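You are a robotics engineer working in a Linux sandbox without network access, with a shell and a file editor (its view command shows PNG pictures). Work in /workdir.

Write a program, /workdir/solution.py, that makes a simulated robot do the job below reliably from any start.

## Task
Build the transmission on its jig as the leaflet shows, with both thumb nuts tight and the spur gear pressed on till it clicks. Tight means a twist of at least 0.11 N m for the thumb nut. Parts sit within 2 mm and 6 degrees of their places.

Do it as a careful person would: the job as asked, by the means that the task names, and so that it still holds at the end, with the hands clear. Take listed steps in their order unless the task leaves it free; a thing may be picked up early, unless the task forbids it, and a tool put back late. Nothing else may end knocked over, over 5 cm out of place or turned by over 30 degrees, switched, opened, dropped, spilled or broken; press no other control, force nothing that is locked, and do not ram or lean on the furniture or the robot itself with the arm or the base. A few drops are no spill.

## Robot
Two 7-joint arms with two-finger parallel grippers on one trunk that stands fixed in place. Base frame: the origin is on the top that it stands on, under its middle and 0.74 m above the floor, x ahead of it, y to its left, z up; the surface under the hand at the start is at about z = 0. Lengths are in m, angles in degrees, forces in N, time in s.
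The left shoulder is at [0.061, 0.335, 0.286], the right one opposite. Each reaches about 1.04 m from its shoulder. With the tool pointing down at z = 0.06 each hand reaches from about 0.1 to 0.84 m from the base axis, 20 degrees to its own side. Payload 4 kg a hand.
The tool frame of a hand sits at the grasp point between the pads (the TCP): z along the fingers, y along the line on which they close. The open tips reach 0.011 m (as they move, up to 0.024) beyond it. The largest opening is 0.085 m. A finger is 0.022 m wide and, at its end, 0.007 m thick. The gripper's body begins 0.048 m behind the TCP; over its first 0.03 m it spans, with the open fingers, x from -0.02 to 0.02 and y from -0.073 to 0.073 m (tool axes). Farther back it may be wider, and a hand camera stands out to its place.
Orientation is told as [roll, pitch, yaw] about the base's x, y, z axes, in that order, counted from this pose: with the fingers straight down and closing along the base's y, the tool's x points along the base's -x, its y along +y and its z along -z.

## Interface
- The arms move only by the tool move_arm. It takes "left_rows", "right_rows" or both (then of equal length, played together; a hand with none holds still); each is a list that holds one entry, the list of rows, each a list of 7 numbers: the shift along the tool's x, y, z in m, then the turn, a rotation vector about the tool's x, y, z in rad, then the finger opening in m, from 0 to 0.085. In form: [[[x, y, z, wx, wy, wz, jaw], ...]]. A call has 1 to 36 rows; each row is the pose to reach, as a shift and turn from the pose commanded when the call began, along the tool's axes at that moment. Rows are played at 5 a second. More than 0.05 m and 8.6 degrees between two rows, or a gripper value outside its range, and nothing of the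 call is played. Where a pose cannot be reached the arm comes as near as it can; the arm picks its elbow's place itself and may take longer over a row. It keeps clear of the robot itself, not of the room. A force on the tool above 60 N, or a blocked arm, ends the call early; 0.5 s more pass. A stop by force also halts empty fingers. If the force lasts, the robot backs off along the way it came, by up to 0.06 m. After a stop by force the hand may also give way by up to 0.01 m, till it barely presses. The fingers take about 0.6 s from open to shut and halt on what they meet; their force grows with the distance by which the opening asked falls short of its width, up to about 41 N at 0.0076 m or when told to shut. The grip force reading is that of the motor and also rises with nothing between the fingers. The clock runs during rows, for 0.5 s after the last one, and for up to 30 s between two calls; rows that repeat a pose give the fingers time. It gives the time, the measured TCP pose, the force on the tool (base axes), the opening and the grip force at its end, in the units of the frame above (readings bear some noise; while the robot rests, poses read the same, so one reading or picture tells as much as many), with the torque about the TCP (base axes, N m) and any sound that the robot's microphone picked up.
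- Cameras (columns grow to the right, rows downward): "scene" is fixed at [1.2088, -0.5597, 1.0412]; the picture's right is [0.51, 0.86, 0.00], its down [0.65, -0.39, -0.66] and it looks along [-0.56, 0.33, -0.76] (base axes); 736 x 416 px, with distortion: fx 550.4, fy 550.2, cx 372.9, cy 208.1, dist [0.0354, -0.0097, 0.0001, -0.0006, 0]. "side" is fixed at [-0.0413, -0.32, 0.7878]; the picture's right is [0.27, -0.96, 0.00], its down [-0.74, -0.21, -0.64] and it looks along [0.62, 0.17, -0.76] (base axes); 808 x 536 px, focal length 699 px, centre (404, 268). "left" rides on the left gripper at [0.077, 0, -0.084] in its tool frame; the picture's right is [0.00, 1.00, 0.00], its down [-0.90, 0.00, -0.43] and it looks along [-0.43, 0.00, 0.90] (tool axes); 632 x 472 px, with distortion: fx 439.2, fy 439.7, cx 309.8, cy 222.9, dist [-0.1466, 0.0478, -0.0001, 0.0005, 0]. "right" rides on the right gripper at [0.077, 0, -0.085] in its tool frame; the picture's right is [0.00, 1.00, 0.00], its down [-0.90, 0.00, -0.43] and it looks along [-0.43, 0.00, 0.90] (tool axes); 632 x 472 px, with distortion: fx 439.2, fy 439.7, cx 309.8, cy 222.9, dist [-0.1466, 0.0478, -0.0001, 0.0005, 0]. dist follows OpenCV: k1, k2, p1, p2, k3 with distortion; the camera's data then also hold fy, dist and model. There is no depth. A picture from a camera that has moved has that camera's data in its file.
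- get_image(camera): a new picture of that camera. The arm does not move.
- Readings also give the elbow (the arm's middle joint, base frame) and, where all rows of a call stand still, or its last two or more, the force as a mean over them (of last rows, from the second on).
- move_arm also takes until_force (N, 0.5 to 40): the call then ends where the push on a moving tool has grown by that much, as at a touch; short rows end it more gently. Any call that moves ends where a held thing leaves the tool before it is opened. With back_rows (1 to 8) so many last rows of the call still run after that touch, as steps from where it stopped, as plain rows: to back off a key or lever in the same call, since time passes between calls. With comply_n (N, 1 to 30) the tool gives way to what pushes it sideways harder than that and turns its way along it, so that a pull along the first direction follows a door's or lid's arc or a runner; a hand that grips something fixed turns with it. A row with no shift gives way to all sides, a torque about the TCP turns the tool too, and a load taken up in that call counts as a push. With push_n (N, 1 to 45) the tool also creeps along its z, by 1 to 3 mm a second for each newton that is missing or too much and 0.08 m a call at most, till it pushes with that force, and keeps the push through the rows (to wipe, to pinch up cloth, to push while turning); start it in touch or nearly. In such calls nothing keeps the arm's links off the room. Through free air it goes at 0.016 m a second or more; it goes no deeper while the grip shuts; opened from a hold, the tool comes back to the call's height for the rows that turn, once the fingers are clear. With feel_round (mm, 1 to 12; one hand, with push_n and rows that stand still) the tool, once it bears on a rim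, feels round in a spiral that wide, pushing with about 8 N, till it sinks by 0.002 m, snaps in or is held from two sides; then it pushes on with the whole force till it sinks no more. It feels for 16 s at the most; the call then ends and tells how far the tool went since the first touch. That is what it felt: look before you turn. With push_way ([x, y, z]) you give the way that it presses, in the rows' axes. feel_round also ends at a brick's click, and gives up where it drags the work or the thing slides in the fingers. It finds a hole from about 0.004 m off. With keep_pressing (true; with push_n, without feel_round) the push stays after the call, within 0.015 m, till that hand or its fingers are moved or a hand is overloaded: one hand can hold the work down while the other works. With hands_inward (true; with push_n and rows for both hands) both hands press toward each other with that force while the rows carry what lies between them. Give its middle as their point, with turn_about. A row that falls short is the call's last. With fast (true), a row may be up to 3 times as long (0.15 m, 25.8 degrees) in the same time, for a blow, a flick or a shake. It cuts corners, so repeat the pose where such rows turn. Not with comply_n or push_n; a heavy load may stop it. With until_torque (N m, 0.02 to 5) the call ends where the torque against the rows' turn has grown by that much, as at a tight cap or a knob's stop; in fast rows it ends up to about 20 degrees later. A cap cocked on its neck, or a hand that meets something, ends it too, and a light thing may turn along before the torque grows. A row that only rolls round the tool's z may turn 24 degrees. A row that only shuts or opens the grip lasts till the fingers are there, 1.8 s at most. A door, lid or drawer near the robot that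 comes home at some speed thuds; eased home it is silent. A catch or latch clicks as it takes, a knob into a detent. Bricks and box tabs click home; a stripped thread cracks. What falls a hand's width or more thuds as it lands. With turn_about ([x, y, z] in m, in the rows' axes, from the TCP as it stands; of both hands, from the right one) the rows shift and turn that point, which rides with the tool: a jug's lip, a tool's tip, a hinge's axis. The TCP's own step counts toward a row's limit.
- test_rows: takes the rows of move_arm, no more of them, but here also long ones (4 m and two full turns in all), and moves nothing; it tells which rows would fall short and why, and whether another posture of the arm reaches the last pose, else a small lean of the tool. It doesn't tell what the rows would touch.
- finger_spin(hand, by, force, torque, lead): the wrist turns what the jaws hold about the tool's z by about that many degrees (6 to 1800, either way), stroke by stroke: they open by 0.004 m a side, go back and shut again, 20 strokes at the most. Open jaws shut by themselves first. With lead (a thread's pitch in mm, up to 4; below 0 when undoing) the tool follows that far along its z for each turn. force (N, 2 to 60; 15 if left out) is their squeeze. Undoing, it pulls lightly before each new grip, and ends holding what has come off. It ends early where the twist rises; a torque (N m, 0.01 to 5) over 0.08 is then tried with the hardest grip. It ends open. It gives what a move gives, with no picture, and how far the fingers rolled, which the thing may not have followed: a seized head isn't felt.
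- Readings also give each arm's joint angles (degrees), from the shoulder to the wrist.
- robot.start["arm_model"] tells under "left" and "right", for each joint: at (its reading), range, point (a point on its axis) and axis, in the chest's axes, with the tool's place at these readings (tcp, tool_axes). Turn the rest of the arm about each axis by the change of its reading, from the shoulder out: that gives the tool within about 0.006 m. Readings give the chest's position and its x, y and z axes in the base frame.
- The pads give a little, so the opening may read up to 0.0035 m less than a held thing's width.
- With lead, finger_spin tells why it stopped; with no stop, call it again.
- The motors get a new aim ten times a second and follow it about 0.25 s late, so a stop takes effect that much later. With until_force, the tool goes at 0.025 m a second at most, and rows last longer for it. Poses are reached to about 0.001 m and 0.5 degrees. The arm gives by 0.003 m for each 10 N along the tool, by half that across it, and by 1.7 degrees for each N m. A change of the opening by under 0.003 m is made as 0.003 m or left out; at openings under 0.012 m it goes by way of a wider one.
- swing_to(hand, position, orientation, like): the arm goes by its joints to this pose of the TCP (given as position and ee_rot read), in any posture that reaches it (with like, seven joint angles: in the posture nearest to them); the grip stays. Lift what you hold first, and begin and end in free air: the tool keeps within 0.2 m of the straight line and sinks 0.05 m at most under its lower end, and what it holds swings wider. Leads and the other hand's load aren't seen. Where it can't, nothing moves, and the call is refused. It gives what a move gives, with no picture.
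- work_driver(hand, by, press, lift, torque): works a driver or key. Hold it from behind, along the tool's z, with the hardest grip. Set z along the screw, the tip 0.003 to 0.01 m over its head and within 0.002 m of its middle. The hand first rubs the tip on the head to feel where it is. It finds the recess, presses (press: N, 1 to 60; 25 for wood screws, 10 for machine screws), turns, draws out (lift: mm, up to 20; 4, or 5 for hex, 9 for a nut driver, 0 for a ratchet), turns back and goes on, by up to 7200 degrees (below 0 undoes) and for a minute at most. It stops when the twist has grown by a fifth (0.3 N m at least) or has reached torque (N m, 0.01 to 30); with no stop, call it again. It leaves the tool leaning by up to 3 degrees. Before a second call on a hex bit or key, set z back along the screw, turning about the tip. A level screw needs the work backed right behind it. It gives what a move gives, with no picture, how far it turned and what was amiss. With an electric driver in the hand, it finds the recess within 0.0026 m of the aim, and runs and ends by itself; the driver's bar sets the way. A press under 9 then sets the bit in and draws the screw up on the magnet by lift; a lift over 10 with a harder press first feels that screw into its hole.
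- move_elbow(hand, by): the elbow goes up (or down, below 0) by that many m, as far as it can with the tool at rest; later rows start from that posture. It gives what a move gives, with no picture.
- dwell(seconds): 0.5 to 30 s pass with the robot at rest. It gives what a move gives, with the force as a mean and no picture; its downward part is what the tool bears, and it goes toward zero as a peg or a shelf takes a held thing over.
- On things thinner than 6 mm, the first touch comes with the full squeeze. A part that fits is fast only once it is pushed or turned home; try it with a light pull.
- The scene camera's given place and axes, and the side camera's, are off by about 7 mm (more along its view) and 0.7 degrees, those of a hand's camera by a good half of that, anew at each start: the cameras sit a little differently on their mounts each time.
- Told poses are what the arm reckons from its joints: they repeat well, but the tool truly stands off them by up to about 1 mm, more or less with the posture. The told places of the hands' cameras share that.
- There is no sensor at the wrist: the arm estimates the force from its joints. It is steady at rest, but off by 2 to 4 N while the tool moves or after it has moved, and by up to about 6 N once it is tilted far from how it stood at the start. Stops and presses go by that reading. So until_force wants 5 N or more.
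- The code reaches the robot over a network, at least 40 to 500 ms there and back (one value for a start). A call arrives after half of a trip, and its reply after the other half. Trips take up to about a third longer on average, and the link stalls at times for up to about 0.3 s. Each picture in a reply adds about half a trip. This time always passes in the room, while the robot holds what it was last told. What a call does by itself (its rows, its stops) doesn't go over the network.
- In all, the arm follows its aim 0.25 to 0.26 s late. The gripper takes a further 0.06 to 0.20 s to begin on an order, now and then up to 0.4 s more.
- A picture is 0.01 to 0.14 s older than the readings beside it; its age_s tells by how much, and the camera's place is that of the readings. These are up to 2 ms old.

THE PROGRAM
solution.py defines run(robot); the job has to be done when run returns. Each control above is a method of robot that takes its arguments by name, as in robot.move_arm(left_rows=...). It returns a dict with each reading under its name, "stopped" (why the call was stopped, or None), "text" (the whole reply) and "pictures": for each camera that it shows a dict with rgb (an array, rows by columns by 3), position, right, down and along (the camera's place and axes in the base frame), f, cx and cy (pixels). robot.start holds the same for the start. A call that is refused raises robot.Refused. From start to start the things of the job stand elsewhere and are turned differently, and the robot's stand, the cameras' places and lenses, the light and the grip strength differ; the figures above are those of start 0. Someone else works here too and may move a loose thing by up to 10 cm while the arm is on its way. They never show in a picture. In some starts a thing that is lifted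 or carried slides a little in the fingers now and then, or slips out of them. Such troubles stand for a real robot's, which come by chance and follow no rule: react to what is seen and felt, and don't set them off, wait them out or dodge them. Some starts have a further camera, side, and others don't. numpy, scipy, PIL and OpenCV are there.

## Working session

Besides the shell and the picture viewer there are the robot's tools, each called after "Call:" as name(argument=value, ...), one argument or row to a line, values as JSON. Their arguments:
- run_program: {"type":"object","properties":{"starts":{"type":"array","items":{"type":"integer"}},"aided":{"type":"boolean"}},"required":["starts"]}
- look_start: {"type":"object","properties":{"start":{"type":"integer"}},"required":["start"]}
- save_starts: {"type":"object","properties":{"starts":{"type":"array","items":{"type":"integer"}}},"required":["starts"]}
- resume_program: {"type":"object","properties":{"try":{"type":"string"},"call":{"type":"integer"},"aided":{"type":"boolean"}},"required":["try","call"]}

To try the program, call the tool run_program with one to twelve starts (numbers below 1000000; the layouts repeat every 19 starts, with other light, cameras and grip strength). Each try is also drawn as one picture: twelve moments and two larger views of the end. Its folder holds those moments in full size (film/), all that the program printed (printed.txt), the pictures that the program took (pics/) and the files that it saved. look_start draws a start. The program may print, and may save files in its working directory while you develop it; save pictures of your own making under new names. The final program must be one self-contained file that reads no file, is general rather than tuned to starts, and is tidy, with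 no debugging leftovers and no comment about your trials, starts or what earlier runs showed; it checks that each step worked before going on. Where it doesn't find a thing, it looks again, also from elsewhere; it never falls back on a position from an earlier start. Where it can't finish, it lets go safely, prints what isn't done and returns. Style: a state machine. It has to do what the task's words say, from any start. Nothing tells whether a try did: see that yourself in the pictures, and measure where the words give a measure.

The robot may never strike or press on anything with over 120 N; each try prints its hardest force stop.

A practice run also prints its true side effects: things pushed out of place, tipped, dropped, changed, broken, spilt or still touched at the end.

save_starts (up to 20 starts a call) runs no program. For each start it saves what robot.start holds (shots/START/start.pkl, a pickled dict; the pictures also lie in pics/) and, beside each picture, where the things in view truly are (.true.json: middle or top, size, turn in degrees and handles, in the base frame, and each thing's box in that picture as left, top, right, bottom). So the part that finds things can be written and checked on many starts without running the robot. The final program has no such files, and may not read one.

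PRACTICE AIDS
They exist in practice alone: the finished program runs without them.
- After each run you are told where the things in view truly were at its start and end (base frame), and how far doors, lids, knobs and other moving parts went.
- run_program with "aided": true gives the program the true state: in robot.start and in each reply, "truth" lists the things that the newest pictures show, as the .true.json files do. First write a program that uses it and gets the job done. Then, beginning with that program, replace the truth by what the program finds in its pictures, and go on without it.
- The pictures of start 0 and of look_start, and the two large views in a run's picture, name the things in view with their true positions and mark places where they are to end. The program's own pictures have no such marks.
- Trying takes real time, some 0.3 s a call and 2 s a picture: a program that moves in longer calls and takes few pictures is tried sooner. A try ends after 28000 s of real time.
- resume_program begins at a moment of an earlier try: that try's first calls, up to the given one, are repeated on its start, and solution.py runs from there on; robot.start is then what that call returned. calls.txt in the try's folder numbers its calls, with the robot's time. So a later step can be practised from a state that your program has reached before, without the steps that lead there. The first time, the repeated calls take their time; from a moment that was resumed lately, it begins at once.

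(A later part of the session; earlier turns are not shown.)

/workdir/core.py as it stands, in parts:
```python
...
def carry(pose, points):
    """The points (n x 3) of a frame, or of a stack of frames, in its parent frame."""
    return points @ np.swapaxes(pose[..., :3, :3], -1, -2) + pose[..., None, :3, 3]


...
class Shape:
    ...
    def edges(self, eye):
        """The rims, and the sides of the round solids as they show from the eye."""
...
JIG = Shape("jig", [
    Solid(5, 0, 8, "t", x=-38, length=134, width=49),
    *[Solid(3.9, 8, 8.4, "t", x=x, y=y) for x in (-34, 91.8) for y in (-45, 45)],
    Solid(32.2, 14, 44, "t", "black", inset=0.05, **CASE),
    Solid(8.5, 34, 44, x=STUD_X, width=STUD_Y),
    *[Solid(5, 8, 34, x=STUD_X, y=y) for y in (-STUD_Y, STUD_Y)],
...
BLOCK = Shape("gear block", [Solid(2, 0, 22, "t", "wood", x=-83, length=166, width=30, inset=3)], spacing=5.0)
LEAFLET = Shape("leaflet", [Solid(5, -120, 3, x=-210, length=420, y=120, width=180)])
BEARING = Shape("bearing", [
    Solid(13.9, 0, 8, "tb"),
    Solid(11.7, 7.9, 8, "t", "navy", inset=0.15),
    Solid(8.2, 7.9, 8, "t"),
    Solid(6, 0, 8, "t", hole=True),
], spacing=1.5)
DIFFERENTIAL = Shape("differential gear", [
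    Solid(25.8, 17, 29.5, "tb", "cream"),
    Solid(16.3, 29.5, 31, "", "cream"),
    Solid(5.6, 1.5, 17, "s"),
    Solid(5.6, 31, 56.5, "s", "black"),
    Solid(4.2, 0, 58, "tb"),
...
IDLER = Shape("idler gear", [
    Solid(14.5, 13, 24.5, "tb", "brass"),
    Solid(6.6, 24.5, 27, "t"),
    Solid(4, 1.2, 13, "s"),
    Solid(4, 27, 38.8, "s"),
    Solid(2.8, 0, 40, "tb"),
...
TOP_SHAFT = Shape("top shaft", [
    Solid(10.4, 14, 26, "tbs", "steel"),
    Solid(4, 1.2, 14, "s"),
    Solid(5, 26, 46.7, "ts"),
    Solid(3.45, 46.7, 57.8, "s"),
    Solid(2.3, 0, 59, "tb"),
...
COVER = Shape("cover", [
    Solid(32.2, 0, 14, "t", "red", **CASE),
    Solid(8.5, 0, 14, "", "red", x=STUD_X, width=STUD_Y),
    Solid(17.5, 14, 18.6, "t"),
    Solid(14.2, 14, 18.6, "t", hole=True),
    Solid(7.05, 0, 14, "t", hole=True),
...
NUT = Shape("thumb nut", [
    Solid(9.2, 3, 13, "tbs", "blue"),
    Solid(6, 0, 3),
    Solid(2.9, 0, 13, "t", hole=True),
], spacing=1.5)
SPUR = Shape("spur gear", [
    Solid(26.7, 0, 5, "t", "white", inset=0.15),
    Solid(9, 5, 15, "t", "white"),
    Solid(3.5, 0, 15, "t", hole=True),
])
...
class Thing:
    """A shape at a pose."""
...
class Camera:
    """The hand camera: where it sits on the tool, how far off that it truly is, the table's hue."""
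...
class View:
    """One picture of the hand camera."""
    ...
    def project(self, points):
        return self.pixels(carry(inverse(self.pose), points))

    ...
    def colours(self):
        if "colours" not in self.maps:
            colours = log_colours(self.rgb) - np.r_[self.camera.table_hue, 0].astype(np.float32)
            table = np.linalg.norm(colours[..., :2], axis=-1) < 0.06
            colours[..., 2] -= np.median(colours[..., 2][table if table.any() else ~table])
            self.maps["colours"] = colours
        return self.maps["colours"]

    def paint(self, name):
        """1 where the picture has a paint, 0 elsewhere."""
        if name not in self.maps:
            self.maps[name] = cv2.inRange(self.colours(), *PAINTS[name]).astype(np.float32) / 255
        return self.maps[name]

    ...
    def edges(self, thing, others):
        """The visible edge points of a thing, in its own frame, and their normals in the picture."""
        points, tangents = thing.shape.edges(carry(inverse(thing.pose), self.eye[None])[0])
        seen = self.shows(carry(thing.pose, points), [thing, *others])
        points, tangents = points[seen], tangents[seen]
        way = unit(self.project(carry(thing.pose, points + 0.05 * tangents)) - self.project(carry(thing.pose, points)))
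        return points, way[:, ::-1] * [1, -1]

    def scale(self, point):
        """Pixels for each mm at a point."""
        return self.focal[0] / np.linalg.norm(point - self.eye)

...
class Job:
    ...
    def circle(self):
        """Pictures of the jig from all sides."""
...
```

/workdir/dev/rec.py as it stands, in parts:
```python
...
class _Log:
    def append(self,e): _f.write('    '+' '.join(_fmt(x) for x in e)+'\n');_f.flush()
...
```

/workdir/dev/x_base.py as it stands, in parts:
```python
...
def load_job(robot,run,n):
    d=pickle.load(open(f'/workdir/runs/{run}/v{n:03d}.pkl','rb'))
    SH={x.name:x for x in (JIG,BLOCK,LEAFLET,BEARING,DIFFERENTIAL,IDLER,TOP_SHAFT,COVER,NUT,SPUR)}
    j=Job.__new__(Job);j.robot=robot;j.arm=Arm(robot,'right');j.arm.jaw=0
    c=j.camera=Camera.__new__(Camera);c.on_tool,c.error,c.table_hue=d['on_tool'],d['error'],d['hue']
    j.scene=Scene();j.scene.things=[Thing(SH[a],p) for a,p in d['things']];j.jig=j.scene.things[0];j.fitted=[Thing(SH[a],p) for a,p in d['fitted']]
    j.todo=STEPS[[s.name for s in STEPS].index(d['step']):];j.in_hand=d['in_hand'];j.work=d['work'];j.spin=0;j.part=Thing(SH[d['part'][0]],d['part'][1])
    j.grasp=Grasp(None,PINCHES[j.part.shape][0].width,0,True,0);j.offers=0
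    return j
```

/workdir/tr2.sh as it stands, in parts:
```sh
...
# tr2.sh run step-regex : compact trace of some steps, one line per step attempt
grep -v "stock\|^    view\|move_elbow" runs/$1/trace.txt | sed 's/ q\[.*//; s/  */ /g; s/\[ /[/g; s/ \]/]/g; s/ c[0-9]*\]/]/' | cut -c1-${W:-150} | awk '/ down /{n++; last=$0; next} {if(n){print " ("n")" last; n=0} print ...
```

Call:
run_program(
  starts=[0,1,2,3,4,5,7,8,12,13,16,17],
  aided=true,
)

```text
start 0: the program crashed; ended at 205 s after 130 calls; force stops 0; side effects: none; picture: runs/021_start0/film.png
truly, at the start (base frame, m): differential gear middle [0.257, -0.115, 0.025], turned 147.0 degrees; idler gear middle [0.556, -0.009, 0.02], turned 81.0 degrees; top shaft middle [0.456, -0.184, 0.03], turned 122.0 degrees; large ball bearing middle [0.394, -0.229, 0.004], turned -127.0 degrees; large ball bearing middle [0.502, 0.031, 0.004], turned -173.0 degrees; gear cover middle [0.683, -0.243, 0.01], turned -118.0 degrees; thumb nut middle [0.536, -0.234, 0.007], turned -145.0 degrees; thumb nut middle [0.569, 0.051, 0.007], turned -69.0 degrees; spur gear middle [0.755, -0.041, 0.008], turned -138.0 degrees; leaflet middle [0.561, 0.236, 0.133], turned -6.0 degrees; gear block middle [0.341, -0.025, 0.011], turned 25.0 degrees
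truly, at the end (base frame, m): differential gear middle [0.263, -0.132, 0.025], turned 131.0 degrees; idler gear middle [0.474, -0.235, 0.015], turned 150.0 degrees; top shaft middle [0.456, -0.184, 0.03], turned 122.0 degrees; large ball bearing middle [0.391, -0.224, 0.004], turned -113.0 degrees; large ball bearing middle [0.502, 0.031, 0.004], turned -173.0 degrees; gear cover middle [0.683, -0.243, 0.01], turned -118.0 degrees; thumb nut middle [0.536, -0.234, 0.007], turned -145.0 degrees; thumb nut middle [0.569, 0.051, 0.007], turned -69.0 degrees; spur gear middle [0.755, -0.041, 0.008], turned -138.0 degrees; gear block middle [0.341, -0.025, 0.011], turned 25.0 degrees; leaflet middle [0.561, 0.236, 0.133], turned -6.0 degrees
lower bearing: stopped on the way: stopped in row 3 (right hand): the held thing left the tool; the commanded pose is now the measured one
differential gear: stopped on the way: stopped in row 6 (right hand): the held thing left the tool; the commanded pose is now the measured one
Traceback (most recent call last):
  File "solution.py", line 1549, in run
    _job.run()
    ~~~~~~~~^^
  File "solution.py", line 1065, in run
    state = state()
  File "solution.py", line 1528, in g
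    try: return f(self)
                ~^^^^^^
  File "solution.py", line 1292, in inspect
    seen, sure = self.scene.settle(thing, [view], but=[thing])
                 ~~~~~~~~~~~~~~~~~^^^^^^^^^^^^^^^^^^^^^^^^^^^^
  File "solution.py", line 803, in settle
    thing, match = align(thing, views, spread, others, reaches=WIDE_REACHES if large else (5, 4, 3, 2.5, 2, 2))
                   ~~~~~^^^^^^^^^^^^^^^^^^^^^^^^^^^^^^^^^^^^^^^^^^^^^^^^^^^^^^^^^^^^^^^^^^^^^^^^^^^^^^^^^^^^^^^
  File "solution.py", line 620, in align
    points, normals = view.edges(now, others)
                      ~~~~~~~~~~^^^^^^^^^^^^^
  File "solution.py", line 583, in edges
    points, tangents = thing.shape.edges(carry(inverse(thing.pose), self.eye[None])[0])
                       ~~~~~~~~~~~~~~~~~^^^^^^^^^^^^^^^^^^^^^^^^^^^^^^^^^^^^^^^^^^^^^^^
  File "solution.py", line 320, in edges
    points, tangents = [self.points], [self.tangents]
                        ^^^^^^^^^^^
AttributeError: 'Shape' object has no attribute 'points'

start 1: the program crashed; ended at 101 s after 71 calls; force stops 0; side effects: none; picture: runs/021_start1/film.png
truly, at the start (base frame, m): differential gear middle [0.437, -0.116, 0.029], turned -24.0 degrees; idler gear middle [0.369, -0.206, 0.02], turned -132.0 degrees; top shaft middle [0.447, 0.038, 0.03], turned -103.0 degrees; large ball bearing middle [0.732, -0.114, 0.004], turned -68.0 degrees; large ball bearing middle [0.393, 0.065, 0.004], turned 151.0 degrees; gear cover middle [0.527, -0.237, 0.01], turned -29.0 degrees; thumb nut middle [0.615, 0.025, 0.007], turned -145.0 degrees; thumb nut middle [0.514, 0.03, 0.007], turned 144.0 degrees; spur gear middle [0.821, -0.161, 0.008], turned -8.0 degrees; leaflet middle [0.451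, 0.217, 0.133], turned 5.0 degrees; gear block middle [0.35, -0.025, 0.011], turned 0.0 degrees
truly, at the end (base frame, m): differential gear middle [0.437, -0.116, 0.029], turned -24.0 degrees; idler gear middle [0.369, -0.206, 0.02], turned -132.0 degrees; top shaft middle [0.447, 0.038, 0.03], turned -103.0 degrees; large ball bearing middle [0.732, -0.114, 0.004], turned -68.0 degrees; large ball bearing middle [0.463, -0.166, 0.004], turned -109.0 degrees; gear cover middle [0.527, -0.237, 0.01], turned -29.0 degrees; thumb nut middle [0.615, 0.025, 0.007], turned -145.0 degrees; thumb nut middle [0.514, 0.03, 0.007], turned 144.0 degrees; spur gear middle [0.821, -0.161, 0.008], turned -8.0 degrees; gear block middle [0.35, -0.025, 0.011], turned 0.0 degrees; leaflet middle [0.451, 0.217, 0.133], turned 5.0 degrees
Traceback (most recent call last):
  File "solution.py", line 1549, in run
    _job.run()
    ~~~~~~~~^^
  File "solution.py", line 1065, in run
    state = state()
  File "solution.py", line 1528, in g
    try: return f(self)
                ~^^^^^^
  File "solution.py", line 1292, in inspect
    seen, sure = self.scene.settle(thing, [view], but=[thing])
                 ~~~~~~~~~~~~~~~~~^^^^^^^^^^^^^^^^^^^^^^^^^^^^
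  File "solution.py", line 803, in settle
    thing, match = align(thing, views, spread, others, reaches=WIDE_REACHES if large else (5, 4, 3, 2.5, 2, 2))
                   ~~~~~^^^^^^^^^^^^^^^^^^^^^^^^^^^^^^^^^^^^^^^^^^^^^^^^^^^^^^^^^^^^^^^^^^^^^^^^^^^^^^^^^^^^^^^
  File "solution.py", line 620, in align
    points, normals = view.edges(now, others)
                      ~~~~~~~~~~^^^^^^^^^^^^^
  File "solution.py", line 583, in edges
    points, tangents = thing.shape.edges(carry(inverse(thing.pose), self.eye[None])[0])
                       ~~~~~~~~~~~~~~~~~^^^^^^^^^^^^^^^^^^^^^^^^^^^^^^^^^^^^^^^^^^^^^^^
  File "solution.py", line 320, in edges
    points, tangents = [self.points], [self.tangents]
                        ^^^^^^^^^^^
AttributeError: 'Shape' object has no attribute 'points'

start 2: the program crashed; ended at 445 s after 263 calls; force stops 0; side effects: none; picture: runs/021_start2/film.png
truly, at the start (base frame, m): differential gear middle [0.337, -0.13, 0.029], turned 31.0 degrees; idler gear middle [0.438, -0.184, 0.02], turned -161.0 degrees; top shaft middle [0.242, -0.079, 0.03], turned -154.0 degrees; large ball bearing middle [0.501, 0.038, 0.004], turned 102.0 degrees; large ball bearing middle [0.554, 0.083, 0.004], turned -79.0 degrees; gear cover middle [0.772, -0.148, 0.01], turned -41.0 degrees; thumb nut middle [0.582, -0.197, 0.007], turned 18.0 degrees; thumb nut middle [0.651, -0.057, 0.007], turned 130.0 degrees; spur gear middle [0.856, 0.092, 0.008], turned -45.0 degrees; leaflet middle [0.573, 0.232, 0.133], turned -1.0 degrees; gear block middle [0.35, -0.025, 0.011], turned 0.0 degrees
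truly, at the end (base frame, m): differential gear middle [0.642, -0.124, 0.025], turned -156.0 degrees; idler gear middle [0.563, -0.209, 0.015], turned 119.0 degrees; top shaft middle [0.481, 0.058, 0.01], turned 53.0 degrees; large ball bearing middle [0.564, 0.039, 0.004], turned 99.0 degrees; large ball bearing middle [0.554, 0.083, 0.004], turned -79.0 degrees; gear cover middle [0.614, -0.236, 0.01], turned 51.0 degrees; thumb nut middle [0.573, -0.177, 0.007], turned 5.0 degrees; thumb nut middle [0.64, -0.014, 0.007], turned -112.0 degrees; spur gear middle [0.856, 0.092, 0.008], turned -45.0 degrees; leaflet middle [0.573, 0.232, 0.133], turned -1.0 degrees; gear block middle [0.35, -0.025, 0.011], turned 0.0 degrees
lower bearing: not in the fingers, which read 0.0 mm
first thumb nut: the part is not where it was
second thumb nut: no such part is in sight and in reach
Traceback (most recent call last):
  File "solution.py", line 1549, in run
    _job.run()
    ~~~~~~~~^^
  File "solution.py", line 1065, in run
    state = state()
  File "solution.py", line 1528, in g
    try: return f(self)
                ~^^^^^^
  File "solution.py", line 1292, in inspect
    seen, sure = self.scene.settle(thing, [view], but=[thing])
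                 ~~~~~~~~~~~~~~~~~^^^^^^^^^^^^^^^^^^^^^^^^^^^^
  File "solution.py", line 803, in settle
    thing, match = align(thing, views, spread, others, reaches=WIDE_REACHES if large else (5, 4, 3, 2.5, 2, 2))
                   ~~~~~^^^^^^^^^^^^^^^^^^^^^^^^^^^^^^^^^^^^^^^^^^^^^^^^^^^^^^^^^^^^^^^^^^^^^^^^^^^^^^^^^^^^^^^
  File "solution.py", line 620, in align
    points, normals = view.edges(now, others)
                      ~~~~~~~~~~^^^^^^^^^^^^^
  File "solution.py", line 583, in edges
    points, tangents = thing.shape.edges(carry(inverse(thing.pose), self.eye[None])[0])
                       ~~~~~~~~~~~~~~~~~^^^^^^^^^^^^^^^^^^^^^^^^^^^^^^^^^^^^^^^^^^^^^^^
  File "solution.py", line 320, in edges
    points, tangents = [self.points], [self.tangents]
                        ^^^^^^^^^^^
AttributeError: 'Shape' object has no attribute 'points'

start 3: the program crashed; ended at 318 s after 199 calls; force stops 0; side effects: none; picture: runs/021_start3/film.png
truly, at the start (base frame, m): differential gear middle [0.306, -0.108, 0.029], turned -79.0 degrees; idler gear middle [0.47, -0.18, 0.02], turned -110.0 degrees; top shaft middle [0.705, -0.053, 0.03], turned -78.0 degrees; large ball bearing middle [0.402, 0.124, 0.004], turned -30.0 degrees; large ball bearing middle [0.553, 0.047, 0.004], turned 72.0 degrees; gear cover middle [0.671, -0.247, 0.01], turned -55.0 degrees; thumb nut middle [0.617, -0.144, 0.007], turned -142.0 degrees; thumb nut middle [0.72, -0.081, 0.007], turned 92.0 degrees; spur gear middle [0.889, -0.079, 0.008], turned -157.0 degrees; gear block middle [0.4, -0.025, 0.011], turned 0.0 degrees; leaflet middle [0.668, 0.187, 0.133], turned -2.0 degrees
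truly, at the end (base frame, m): differential gear middle [0.606, -0.255, 0.021], turned -147.0 degrees; idler gear middle [0.486, -0.196, 0.014], turned -179.0 degrees; top shaft middle [0.705, -0.057, 0.03], turned -78.0 degrees; large ball bearing middle [0.402, 0.124, 0.004], turned -30.0 degrees; large ball bearing middle [0.377, -0.072, 0.004], turned -87.0 degrees; gear cover middle [0.671, -0.247, 0.01], turned -55.0 degrees; thumb nut middle [0.617, -0.144, 0.007], turned -142.0 degrees; thumb nut middle [0.72, -0.081, 0.007], turned 92.0 degrees; spur gear middle [0.889, -0.079, 0.008], turned -157.0 degrees; gear block middle [0.4, -0.025, 0.011], turned 0.0 degrees; leaflet middle [0.668, 0.187, 0.133], turned -2.0 degrees
idler gear: stopped on the way: stopped in row 19 (right hand): the held thing left the tool; the commanded pose is now the measured one
top shaft: not in the fingers, which read 0.0 mm
Traceback (most recent call last):
  File "solution.py", line 1549, in run
    _job.run()
    ~~~~~~~~^^
  File "solution.py", line 1065, in run
    state = state()
  File "solution.py", line 1528, in g
    try: return f(self)
                ~^^^^^^
  File "solution.py", line 1292, in inspect
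    seen, sure = self.scene.settle(thing, [view], but=[thing])
                 ~~~~~~~~~~~~~~~~~^^^^^^^^^^^^^^^^^^^^^^^^^^^^
  File "solution.py", line 803, in settle
    thing, match = align(thing, views, spread, others, reaches=WIDE_REACHES if large else (5, 4, 3, 2.5, 2, 2))
                   ~~~~~^^^^^^^^^^^^^^^^^^^^^^^^^^^^^^^^^^^^^^^^^^^^^^^^^^^^^^^^^^^^^^^^^^^^^^^^^^^^^^^^^^^^^^^
  File "solution.py", line 620, in align
    points, normals = view.edges(now, others)
                      ~~~~~~~~~~^^^^^^^^^^^^^
  File "solution.py", line 583, in edges
    points, tangents = thing.shape.edges(carry(inverse(thing.pose), self.eye[None])[0])
                       ~~~~~~~~~~~~~~~~~^^^^^^^^^^^^^^^^^^^^^^^^^^^^^^^^^^^^^^^^^^^^^^^
  File "solution.py", line 320, in edges
    points, tangents = [self.points], [self.tangents]
                        ^^^^^^^^^^^
AttributeError: 'Shape' object has no attribute 'points'

start 4: the program crashed; ended at 450 s after 292 calls; force stops 0; side effects: none; picture: runs/021_start4/film.png
truly, at the start (base frame, m): differential gear middle [0.358, 0.019, 0.025], turned 108.0 degrees; idler gear middle [0.624, 0.047, 0.02], turned 15.0 degrees; top shaft middle [0.442, -0.128, 0.03], turned -6.0 degrees; large ball bearing middle [0.264, -0.216, 0.004], turned -25.0 degrees; large ball bearing middle [0.325, -0.19, 0.004], turned 77.0 degrees; gear cover middle [0.701, -0.058, 0.01], turned 87.0 degrees; thumb nut middle [0.568, 0.031, 0.007], turned 66.0 degrees; thumb nut middle [0.608, -0.19, 0.007], turned -129.0 degrees; spur gear middle [0.813, 0.133, 0.008], turned 3.0 degrees; leaflet middle [0.496, 0.231, 0.133], turned -2.0 degrees; gear block middle [0.296, -0.052, 0.011], turned 2.0 degrees
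truly, at the end (base frame, m): differential gear middle [0.305, -0.258, 0.029], turned -95.0 degrees; idler gear middle [0.411, 0.045, 0.015], turned -101.0 degrees; top shaft middle [0.469, -0.038, 0.018], turned 120.0 degrees; large ball bearing middle [0.264, -0.216, 0.004], turned -25.0 degrees; large ball bearing middle [0.375, -0.271, 0.004], turned -45.0 degrees; gear cover middle [0.69, -0.099, 0.01], turned -75.0 degrees; thumb nut middle [0.405, -0.156, 0.01], turned -37.0 degrees; thumb nut middle [0.558, -0.249, 0.007], turned 81.0 degrees; spur gear middle [0.813, 0.133, 0.008], turned 3.0 degrees; gear block middle [0.296, -0.052, 0.011], turned 2.0 degrees; leaflet middle [0.496, 0.231, 0.133], turned -2.0 degrees
Traceback (most recent call last):
  File "solution.py", line 1549, in run
    _job.run()
    ~~~~~~~~^^
  File "solution.py", line 1065, in run
    state = state()
  File "solution.py", line 1528, in g
    try: return f(self)
                ~^^^^^^
  File "solution.py", line 1292, in inspect
    seen, sure = self.scene.settle(thing, [view], but=[thing])
                 ~~~~~~~~~~~~~~~~~^^^^^^^^^^^^^^^^^^^^^^^^^^^^
  File "solution.py", line 803, in settle
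    thing, match = align(thing, views, spread, others, reaches=WIDE_REACHES if large else (5, 4, 3, 2.5, 2, 2))
                   ~~~~~^^^^^^^^^^^^^^^^^^^^^^^^^^^^^^^^^^^^^^^^^^^^^^^^^^^^^^^^^^^^^^^^^^^^^^^^^^^^^^^^^^^^^^^
  File "solution.py", line 620, in align
    points, normals = view.edges(now, others)
                      ~~~~~~~~~~^^^^^^^^^^^^^
  File "solution.py", line 583, in edges
    points, tangents = thing.shape.edges(carry(inverse(thing.pose), self.eye[None])[0])
                       ~~~~~~~~~~~~~~~~~^^^^^^^^^^^^^^^^^^^^^^^^^^^^^^^^^^^^^^^^^^^^^^^
  File "solution.py", line 320, in edges
    points, tangents = [self.points], [self.tangents]
                        ^^^^^^^^^^^
AttributeError: 'Shape' object has no attribute 'points'

start 5: the program ran to its end; ended at 565 s after 355 calls; force stops 0; side effects: tr nut0 on the floor; picture: runs/021_start5/film.png
truly, at the start (base frame, m): differential gear middle [0.173, -0.061, 0.029], turned 76.0 degrees; idler gear middle [0.243, 0.047, 0.02], turned -56.0 degrees; top shaft middle [0.712, 0.03, 0.03], turned -175.0 degrees; large ball bearing middle [0.613, 0.029, 0.004], turned 96.0 degrees; large ball bearing middle [0.589, -0.17, 0.004], turned 29.0 degrees; gear cover middle [0.792, -0.06, 0.01], turned -176.0 degrees; thumb nut middle [0.68, -0.16, 0.007], turned -160.0 degrees; thumb nut middle [0.679, -0.041, 0.007], turned 12.0 degrees; spur gear middle [0.862, 0.044, 0.008], turned 66.0 degrees; leaflet middle [0.533, 0.217, 0.133], turned -5.0 degrees; gear block middle [0.35, -0.025, 0.011], turned 0.0 degrees
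truly, at the end (base frame, m): 
The transmission is built.

start 7: the program crashed; ended at 366 s after 254 calls; force stops 0; side effects: none; picture: runs/021_start7/film.png
truly, at the start (base frame, m): differential gear middle [0.307, -0.197, 0.029], turned 105.0 degrees; idler gear middle [0.379, -0.138, 0.02], turned -45.0 degrees; top shaft middle [0.303, -0.108, 0.03], turned 2.0 degrees; large ball bearing middle [0.628, -0.18, 0.004], turned -125.0 degrees; large ball bearing middle [0.685, -0.054, 0.004], turned -60.0 degrees; gear cover middle [0.762, -0.224, 0.01], turned -10.0 degrees; thumb nut middle [0.467, 0.017, 0.007], turned -97.0 degrees; thumb nut middle [0.4, -0.111, 0.007], turned -163.0 degrees; spur gear middle [0.501, -0.208, 0.008], turned 23.0 degrees; gear block middle [0.35, -0.025, 0.011], turned 0.0 degrees; leaflet middle [0.59, 0.192, 0.133], turned -2.0 degrees
truly, at the end (base frame, m): differential gear middle [0.497, -0.008, 0.029], turned 75.0 degrees; idler gear middle [0.842, -0.088, 0.015], turned 15.0 degrees; top shaft middle [0.335, -0.169, 0.01], turned -61.0 degrees; large ball bearing middle [0.61, 0.005, 0.004], turned -36.0 degrees; large ball bearing middle [0.685, -0.054, 0.004], turned -60.0 degrees; gear cover middle [0.605, -0.063, 0.036], turned -105.0 degrees; thumb nut middle [0.467, 0.017, 0.007], turned -97.0 degrees; thumb nut middle [0.522, 0.089, 0.01], turned 40.0 degrees; spur gear middle [0.501, -0.208, 0.008], turned 23.0 degrees; gear block middle [0.35, -0.025, 0.011], turned 0.0 degrees; leaflet middle [0.59, 0.192, 0.133], turned -2.0 degrees
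Traceback (most recent call last):
  File "solution.py", line 1549, in run
    _job.run()
    ~~~~~~~~^^
  File "solution.py", line 1065, in run
    state = state()
  File "solution.py", line 1528, in g
    try: return f(self)
                ~^^^^^^
  File "solution.py", line 1292, in inspect
    seen, sure = self.scene.settle(thing, [view], but=[thing])
                 ~~~~~~~~~~~~~~~~~^^^^^^^^^^^^^^^^^^^^^^^^^^^^
  File "solution.py", line 803, in settle
    thing, match = align(thing, views, spread, others, reaches=WIDE_REACHES if large else (5, 4, 3, 2.5, 2, 2))
                   ~~~~~^^^^^^^^^^^^^^^^^^^^^^^^^^^^^^^^^^^^^^^^^^^^^^^^^^^^^^^^^^^^^^^^^^^^^^^^^^^^^^^^^^^^^^^
  File "solution.py", line 620, in align
    points, normals = view.edges(now, others)
                      ~~~~~~~~~~^^^^^^^^^^^^^
  File "solution.py", line 583, in edges
    points, tangents = thing.shape.edges(carry(inverse(thing.pose), self.eye[None])[0])
                       ~~~~~~~~~~~~~~~~~^^^^^^^^^^^^^^^^^^^^^^^^^^^^^^^^^^^^^^^^^^^^^^^
  File "solution.py", line 320, in edges
    points, tangents = [self.points], [self.tangents]
                        ^^^^^^^^^^^
AttributeError: 'Shape' object has no attribute 'points'

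start 8: the program crashed; ended at 193 s after 132 calls; force stops 0; side effects: none; picture: runs/021_start8/film.png
truly, at the start (base frame, m): differential gear middle [0.406, -0.167, 0.029], turned -1.0 degrees; idler gear middle [0.288, 0.023, 0.015], turned 57.0 degrees; top shaft middle [0.391, -0.086, 0.03], turned -159.0 degrees; large ball bearing middle [0.393, -0.263, 0.004], turned -173.0 degrees; large ball bearing middle [0.336, -0.216, 0.004], turned -113.0 degrees; gear cover middle [0.567, -0.238, 0.01], turned -174.0 degrees; thumb nut middle [0.4, 0.083, 0.007], turned 151.0 degrees; thumb nut middle [0.485, 0.033, 0.007], turned -147.0 degrees; spur gear middle [0.869, -0.032, 0.008], turned -2.0 degrees; leaflet middle [0.535, 0.226, 0.133], turned -3.0 degrees; gear block middle [0.35, -0.025, 0.011], turned 0.0 degrees
truly, at the end (base frame, m): differential gear middle [0.442, 0.097, 0.025], turned -10.0 degrees; idler gear middle [0.639, -0.054, 0.015], turned -41.0 degrees; top shaft middle [0.391, -0.086, 0.03], turned -159.0 degrees; large ball bearing middle [0.429, -0.084, 0.004], turned 176.0 degrees; large ball bearing middle [0.336, -0.216, 0.004], turned -113.0 degrees; gear cover middle [0.567, -0.238, 0.01], turned -174.0 degrees; thumb nut middle [0.4, 0.083, 0.007], turned 151.0 degrees; thumb nut middle [0.485, 0.033, 0.007], turned -147.0 degrees; spur gear middle [0.869, -0.032, 0.008], turned -2.0 degrees; gear block middle [0.35, -0.025, 0.011], turned 0.0 degrees; leaflet middle [0.535, 0.226, 0.133], turned -3.0 degrees
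Traceback (most recent call last):
  File "solution.py", line 1549, in run
    _job.run()
    ~~~~~~~~^^
  File "solution.py", line 1065, in run
    state = state()
  File "solution.py", line 1528, in g
    try: return f(self)
                ~^^^^^^
  File "solution.py", line 1292, in inspect
    seen, sure = self.scene.settle(thing, [view], but=[thing])
                 ~~~~~~~~~~~~~~~~~^^^^^^^^^^^^^^^^^^^^^^^^^^^^
  File "solution.py", line 803, in settle
    thing, match = align(thing, views, spread, others, reaches=WIDE_REACHES if large else (5, 4, 3, 2.5, 2, 2))
                   ~~~~~^^^^^^^^^^^^^^^^^^^^^^^^^^^^^^^^^^^^^^^^^^^^^^^^^^^^^^^^^^^^^^^^^^^^^^^^^^^^^^^^^^^^^^^
  File "solution.py", line 620, in align
    points, normals = view.edges(now, others)
                      ~~~~~~~~~~^^^^^^^^^^^^^
  File "solution.py", line 583, in edges
    points, tangents = thing.shape.edges(carry(inverse(thing.pose), self.eye[None])[0])
                       ~~~~~~~~~~~~~~~~~^^^^^^^^^^^^^^^^^^^^^^^^^^^^^^^^^^^^^^^^^^^^^^^
  File "solution.py", line 320, in edges
    points, tangents = [self.points], [self.tangents]
                        ^^^^^^^^^^^
AttributeError: 'Shape' object has no attribute 'points'

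start 12: the program ran to its end; ended at 559 s after 370 calls; force stops 0; side effects: tr nut0 on the floor; picture: runs/021_start12/film.png
truly, at the start (base frame, m): differential gear middle [0.239, -0.093, 0.029], turned 6.0 degrees; idler gear middle [0.361, -0.098, 0.02], turned -75.0 degrees; top shaft middle [0.32, 0.047, 0.03], turned -55.0 degrees; large ball bearing middle [0.549, -0.179, 0.004], turned 173.0 degrees; large ball bearing middle [0.553, 0.047, 0.004], turned 97.0 degrees; gear cover middle [0.705, -0.162, 0.01], turned -89.0 degrees; thumb nut middle [0.409, 0.075, 0.007], turned 92.0 degrees; thumb nut middle [0.782, 0.041, 0.007], turned -102.0 degrees; spur gear middle [0.705, 0.02, 0.008], turned -151.0 degrees; leaflet middle [0.471, 0.217, 0.133], turned 6.0 degrees; gear block middle [0.365, -0.003, 0.011], turned -7.0 degrees
truly, at the end (base frame, m): 
idler gear: the part is not where it was
The transmission is built.

start 13: the program crashed; ended at 317 s after 246 calls; force stops 0; side effects: none; picture: runs/021_start13/film.png
truly, at the start (base frame, m): differential gear middle [0.38, -0.116, 0.029], turned 85.0 degrees; idler gear middle [0.481, -0.193, 0.02], turned -40.0 degrees; top shaft middle [0.623, 0.017, 0.03], turned -154.0 degrees; large ball bearing middle [0.487, 0.003, 0.004], turned 137.0 degrees; large ball bearing middle [0.453, -0.115, 0.004], turned 33.0 degrees; gear cover middle [0.779, -0.12, 0.01], turned -116.0 degrees; thumb nut middle [0.657, -0.185, 0.007], turned -1.0 degrees; thumb nut middle [0.394, 0.087, 0.007], turned 18.0 degrees; spur gear middle [0.706, 0.01, 0.008], turned 85.0 degrees; leaflet middle [0.673, 0.203, 0.133], turned 9.0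 degrees; gear block middle [0.35, -0.025, 0.011], turned 0.0 degrees
truly, at the end (base frame, m): differential gear middle [0.299, -0.135, 0.025], turned 89.0 degrees; idler gear middle [0.626, -0.182, 0.015], turned -130.0 degrees; top shaft middle [0.577, -0.276, 0.01], turned -123.0 degrees; large ball bearing middle [0.445, 0.015, 0.004], turned -40.0 degrees; large ball bearing middle [0.453, -0.115, 0.004], turned 33.0 degrees; gear cover middle [0.506, 0.032, 0.009], turned 21.0 degrees; thumb nut middle [0.657, -0.185, 0.007], turned -1.0 degrees; thumb nut middle [0.206, -0.112, 0.007], turned -122.0 degrees; spur gear middle [0.706, 0.01, 0.008], turned 85.0 degrees; gear block middle [0.349, -0.025, 0.011], turned 0.0 degrees; leaflet middle [0.674, 0.204, 0.133], turned 9.0 degrees
lower bearing: stopped on the way: stopped in row 4 (right hand): the held thing left the tool; the commanded pose is now the measured one
differential gear: the part is not where it was
Traceback (most recent call last):
  File "solution.py", line 1549, in run
    _job.run()
    ~~~~~~~~^^
  File "solution.py", line 1065, in run
    state = state()
  File "solution.py", line 1528, in g
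    try: return f(self)
                ~^^^^^^
  File "solution.py", line 1292, in inspect
    seen, sure = self.scene.settle(thing, [view], but=[thing])
                 ~~~~~~~~~~~~~~~~~^^^^^^^^^^^^^^^^^^^^^^^^^^^^
  File "solution.py", line 803, in settle
    thing, match = align(thing, views, spread, others, reaches=WIDE_REACHES if large else (5, 4, 3, 2.5, 2, 2))
                   ~~~~~^^^^^^^^^^^^^^^^^^^^^^^^^^^^^^^^^^^^^^^^^^^^^^^^^^^^^^^^^^^^^^^^^^^^^^^^^^^^^^^^^^^^^^^
  File "solution.py", line 620, in align
    points, normals = view.edges(now, others)
                      ~~~~~~~~~~^^^^^^^^^^^^^
  File "solution.py", line 583, in edges
    points, tangents = thing.shape.edges(carry(inverse(thing.pose), self.eye[None])[0])
                       ~~~~~~~~~~~~~~~~~^^^^^^^^^^^^^^^^^^^^^^^^^^^^^^^^^^^^^^^^^^^^^^^
  File "solution.py", line 320, in edges
    points, tangents = [self.points], [self.tangents]
                        ^^^^^^^^^^^
AttributeError: 'Shape' object has no attribute 'points'

start 16: the program crashed; ended at 382 s after 268 calls; force stops 0; side effects: none; picture: runs/021_start16/film.png
truly, at the start (base frame, m): differential gear middle [0.409, -0.2, 0.029], turned 177.0 degrees; idler gear middle [0.281, -0.089, 0.02], turned 154.0 degrees; top shaft middle [0.545, -0.186, 0.03], turned 126.0 degrees; large ball bearing middle [0.508, 0.047, 0.004], turned 44.0 degrees; large ball bearing middle [0.412, -0.099, 0.004], turned -154.0 degrees; gear cover middle [0.719, -0.094, 0.01], turned -15.0 degrees; thumb nut middle [0.433, 0.052, 0.007], turned 2.0 degrees; thumb nut middle [0.56, 0.049, 0.007], turned -20.0 degrees; spur gear middle [0.906, -0.03, 0.008], turned -155.0 degrees; leaflet middle [0.565, 0.203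, 0.133], turned 4.0 degrees; gear block middle [0.35, -0.025, 0.011], turned 0.0 degrees
truly, at the end (base frame, m): 
idler gear: the part is not where it was
second thumb nut: no such part is in sight and in reach
Traceback (most recent call last):
  File "solution.py", line 1549, in run
    _job.run()
    ~~~~~~~~^^
  File "solution.py", line 1065, in run
    state = state()
  File "solution.py", line 1528, in g
    try: return f(self)
                ~^^^^^^
  File "solution.py", line 1292, in inspect
    seen, sure = self.scene.settle(thing, [view], but=[thing])
                 ~~~~~~~~~~~~~~~~~^^^^^^^^^^^^^^^^^^^^^^^^^^^^
  File "solution.py", line 803, in settle
    thing, match = align(thing, views, spread, others, reaches=WIDE_REACHES if large else (5, 4, 3, 2.5, 2, 2))
                   ~~~~~^^^^^^^^^^^^^^^^^^^^^^^^^^^^^^^^^^^^^^^^^^^^^^^^^^^^^^^^^^^^^^^^^^^^^^^^^^^^^^^^^^^^^^^
  File "solution.py", line 620, in align
    points, normals = view.edges(now, others)
                      ~~~~~~~~~~^^^^^^^^^^^^^
  File "solution.py", line 583, in edges
    points, tangents = thing.shape.edges(carry(inverse(thing.pose), self.eye[None])[0])
                       ~~~~~~~~~~~~~~~~~^^^^^^^^^^^^^^^^^^^^^^^^^^^^^^^^^^^^^^^^^^^^^^^
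  File "solution.py", line 320, in edges
    points, tangents = [self.points], [self.tangents]
                        ^^^^^^^^^^^
AttributeError: 'Shape' object has no attribute 'points'

start 17: the program crashed; ended at 199 s after 132 calls; force stops 0; side effects: none; picture: runs/021_start17/film.png
truly, at the start (base frame, m): differential gear middle [0.213, 0.018, 0.029], turned -25.0 degrees; idler gear middle [0.519, -0.15, 0.015], turned 163.0 degrees; top shaft middle [0.432, -0.167, 0.03], turned 153.0 degrees; large ball bearing middle [0.408, -0.107, 0.004], turned -42.0 degrees; large ball bearing middle [0.403, -0.216, 0.004], turned -101.0 degrees; gear cover middle [0.75, -0.096, 0.01], turned -130.0 degrees; thumb nut middle [0.523, -0.181, 0.007], turned -2.0 degrees; thumb nut middle [0.758, 0.046, 0.007], turned -70.0 degrees; spur gear middle [0.664, 0.061, 0.008], turned -22.0 degrees; leaflet middle [0.463, 0.227, 0.133], turned -4.0 degrees; gear block middle [0.35, -0.025, 0.011], turned 0.0 degrees
truly, at the end (base frame, m): differential gear middle [0.323, -0.193, 0.029], turned -140.0 degrees; idler gear middle [0.386, -0.128, 0.015], turned 33.0 degrees; top shaft middle [0.432, -0.167, 0.03], turned 153.0 degrees; large ball bearing middle [0.555, -0.073, 0.038], turned -125.0 degrees; large ball bearing middle [0.403, -0.216, 0.004], turned -101.0 degrees; gear cover middle [0.75, -0.096, 0.01], turned -130.0 degrees; thumb nut middle [0.523, -0.181, 0.007], turned -2.0 degrees; thumb nut middle [0.758, 0.046, 0.007], turned -70.0 degrees; spur gear middle [0.664, 0.061, 0.008], turned -22.0 degrees; gear block middle [0.35, -0.025, 0.011], turned 0.0 degrees; leaflet middle [0.463, 0.227, 0.133], turned -4.0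 degrees
Traceback (most recent call last):
  File "solution.py", line 1549, in run
    _job.run()
    ~~~~~~~~^^
  File "solution.py", line 1065, in run
    state = state()
  File "solution.py", line 1528, in g
    try: return f(self)
                ~^^^^^^
  File "solution.py", line 1292, in inspect
    seen, sure = self.scene.settle(thing, [view], but=[thing])
                 ~~~~~~~~~~~~~~~~~^^^^^^^^^^^^^^^^^^^^^^^^^^^^
  File "solution.py", line 803, in settle
    thing, match = align(thing, views, spread, others, reaches=WIDE_REACHES if large else (5, 4, 3, 2.5, 2, 2))
                   ~~~~~^^^^^^^^^^^^^^^^^^^^^^^^^^^^^^^^^^^^^^^^^^^^^^^^^^^^^^^^^^^^^^^^^^^^^^^^^^^^^^^^^^^^^^^
  File "solution.py", line 620, in align
    points, normals = view.edges(now, others)
                      ~~~~~~~~~~^^^^^^^^^^^^^
  File "solution.py", line 583, in edges
    points, tangents = thing.shape.edges(carry(inverse(thing.pose), self.eye[None])[0])
                       ~~~~~~~~~~~~~~~~~^^^^^^^^^^^^^^^^^^^^^^^^^^^^^^^^^^^^^^^^^^^^^^^
  File "solution.py", line 320, in edges
    points, tangents = [self.points], [self.tangents]
                        ^^^^^^^^^^^
AttributeError: 'Shape' object has no attribute 'points'
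```

```bash
cd /workdir && cat > fall.py <<'E'
from core import *
import core,pickle,glob,re,os
np.set_printoptions(suppress=True,precision=1,linewidth=170)
SH={s.name:s for s in (JIG,BLOCK,LEAFLET,BEARING,DIFFERENTIAL,IDLER,TOP_SHAFT,COVER,NUT,SPUR)}
NAMES={TOP_SHAFT:'top shaft',IDLER:'idler gear',DIFFERENTIAL:'differential gear',BEARING:'large ball bearing',COVER:'gear cover',NUT:'thumb nut',SPUR:'spur gear'}
def load(run,n):
    d=pickle.load(open(f'runs/{run}/v{n:03d}.pkl','rb'))
    cam=Camera.__new__(Camera);cam.on_tool=d['on_tool'];cam.error=d['error'];cam.table_hue=d['hue']
    v=View(cam,d['pic'],d['tool'],d['gap']);v.d=d
    v.things=[Thing(SH[n],p) for n,p in d['things'] if n in SH];v.fitted=[Thing(SH[n],p) for n,p in d['fitted']]
    return v
def cases(pattern='021_*'):
    out=[]
    for r in sorted(glob.glob('runs/'+pattern)):
        L=open(r+'/trace.txt').read().split('\n')
        for i,l in enumerate(L):
            m=re.match(r'    fallen (.*) \[(.*)\]',l)
            if m:
                ns=[]
                for k in L[i+1:]:
                    if k.startswith('    view'): ns.append(int(k.split()[1]))
                    if k.startswith('[') or len(ns)==3: break
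                if len(ns)==3: out.append((r[5:],SH[m[1]],np.array(m[2].split(),float),ns))
    return out
def get(case):
    run,shape,c,ns=case;views=[load(run,n) for n in ns]
    ts=[t for t in views[-1].d['truth'] if t['name']==NAMES[shape]]
    t=min(ts,key=lambda t:np.linalg.norm(np.array(t['centre'])*1000-c)) if ts else None
    return views,t
def tile(v,c,half,px,things=(),img=None,text=''):
    uv=v.project(c[None])[0];h=half*v.scale(c)
    im=(255*(v.rgb/255)**.8).astype(np.uint8) if img is None else img
    im=cv2.resize(cv2.getRectSubPix(im,(int(2*h),int(2*h)),(float(uv[0]),float(uv[1]))),(px,px),interpolation=cv2.INTER_CUBIC)
    if im.ndim==2: im=cv2.cvtColor(im,cv2.COLOR_GRAY2RGB)
    for t in things:
        P,n=v.edges(t,[])
        for p in (v.project(carry(t.pose,P)) if len(P) else []): cv2.circle(im,tuple(np.round((p-uv)*px/int(2*h)+px/2-.5).astype(int)),0 if px<200 else 1,(255,0,255),-1)
    cv2.putText(im,text,(3,12),0,.4,(255,255,0),1);return im
def sheet(ims,cols,out='v/a.png'):
    ims=list(ims)
    while len(ims)%cols: ims.append(ims[0]*0)
    cv2.imwrite(out,np.vstack([np.hstack(ims[i:i+cols]) for i in range(0,len(ims),cols)])[...,::-1])
E
python3 - <<'E'
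from fall import *
C=cases();print(len(C));ims=[]
for k,case in enumerate(C):
    views,t=get(case)
    if t is None: print('gone',k);continue
    c=np.array(t['centre'])*1000
    ims.append(tile(views[0],c,case[1].radius*1.3+8,120,text=f"{k} t{t['tilt']} z{c[2]:.0f}"))
sheet(ims,12)
E
```

```text
63
```

View /workdir/v/a.png

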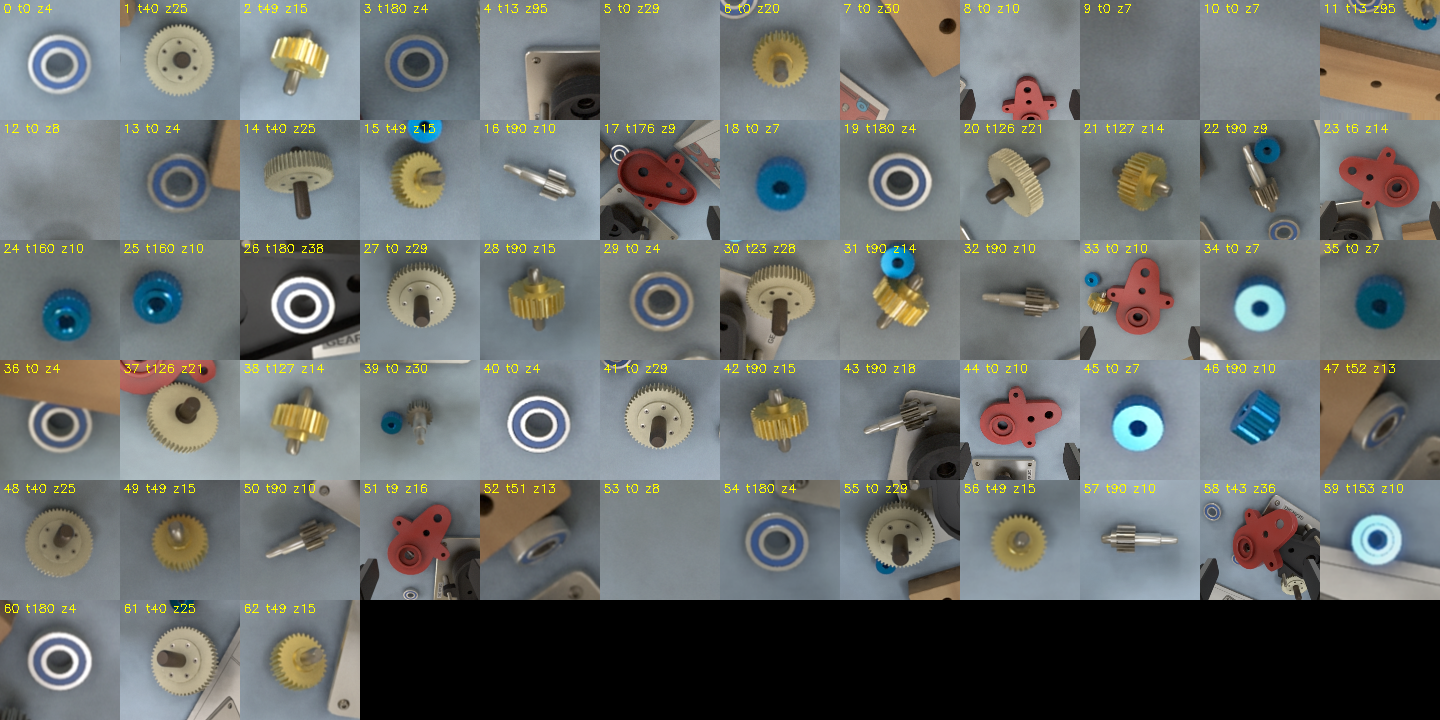

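```bash
cd /workdir && python3 - <<'E'
from fall import *
C=cases();ims=[]
for k in (0,3,13,16,22,43,50,2,31,20,30,46,24,47,17,58):
    views,t=get(C[k]);c=np.array(t['centre'])*1000;v=views[1];h=C[k][1].radius*1.3+8
    col=v.colours();d=np.linalg.norm(col[...,:2],axis=-1)
    ims+=[tile(v,c,h,120,text=str(k)),tile(v,c,h,120,img=np.clip(d/0.15*255,0,255).astype(np.uint8)),tile(v,c,h,120,img=(v.paint(C[k][1].paints[0])*255).astype(np.uint8))]
sheet(ims,12)
E
```

```text
(no output)
```

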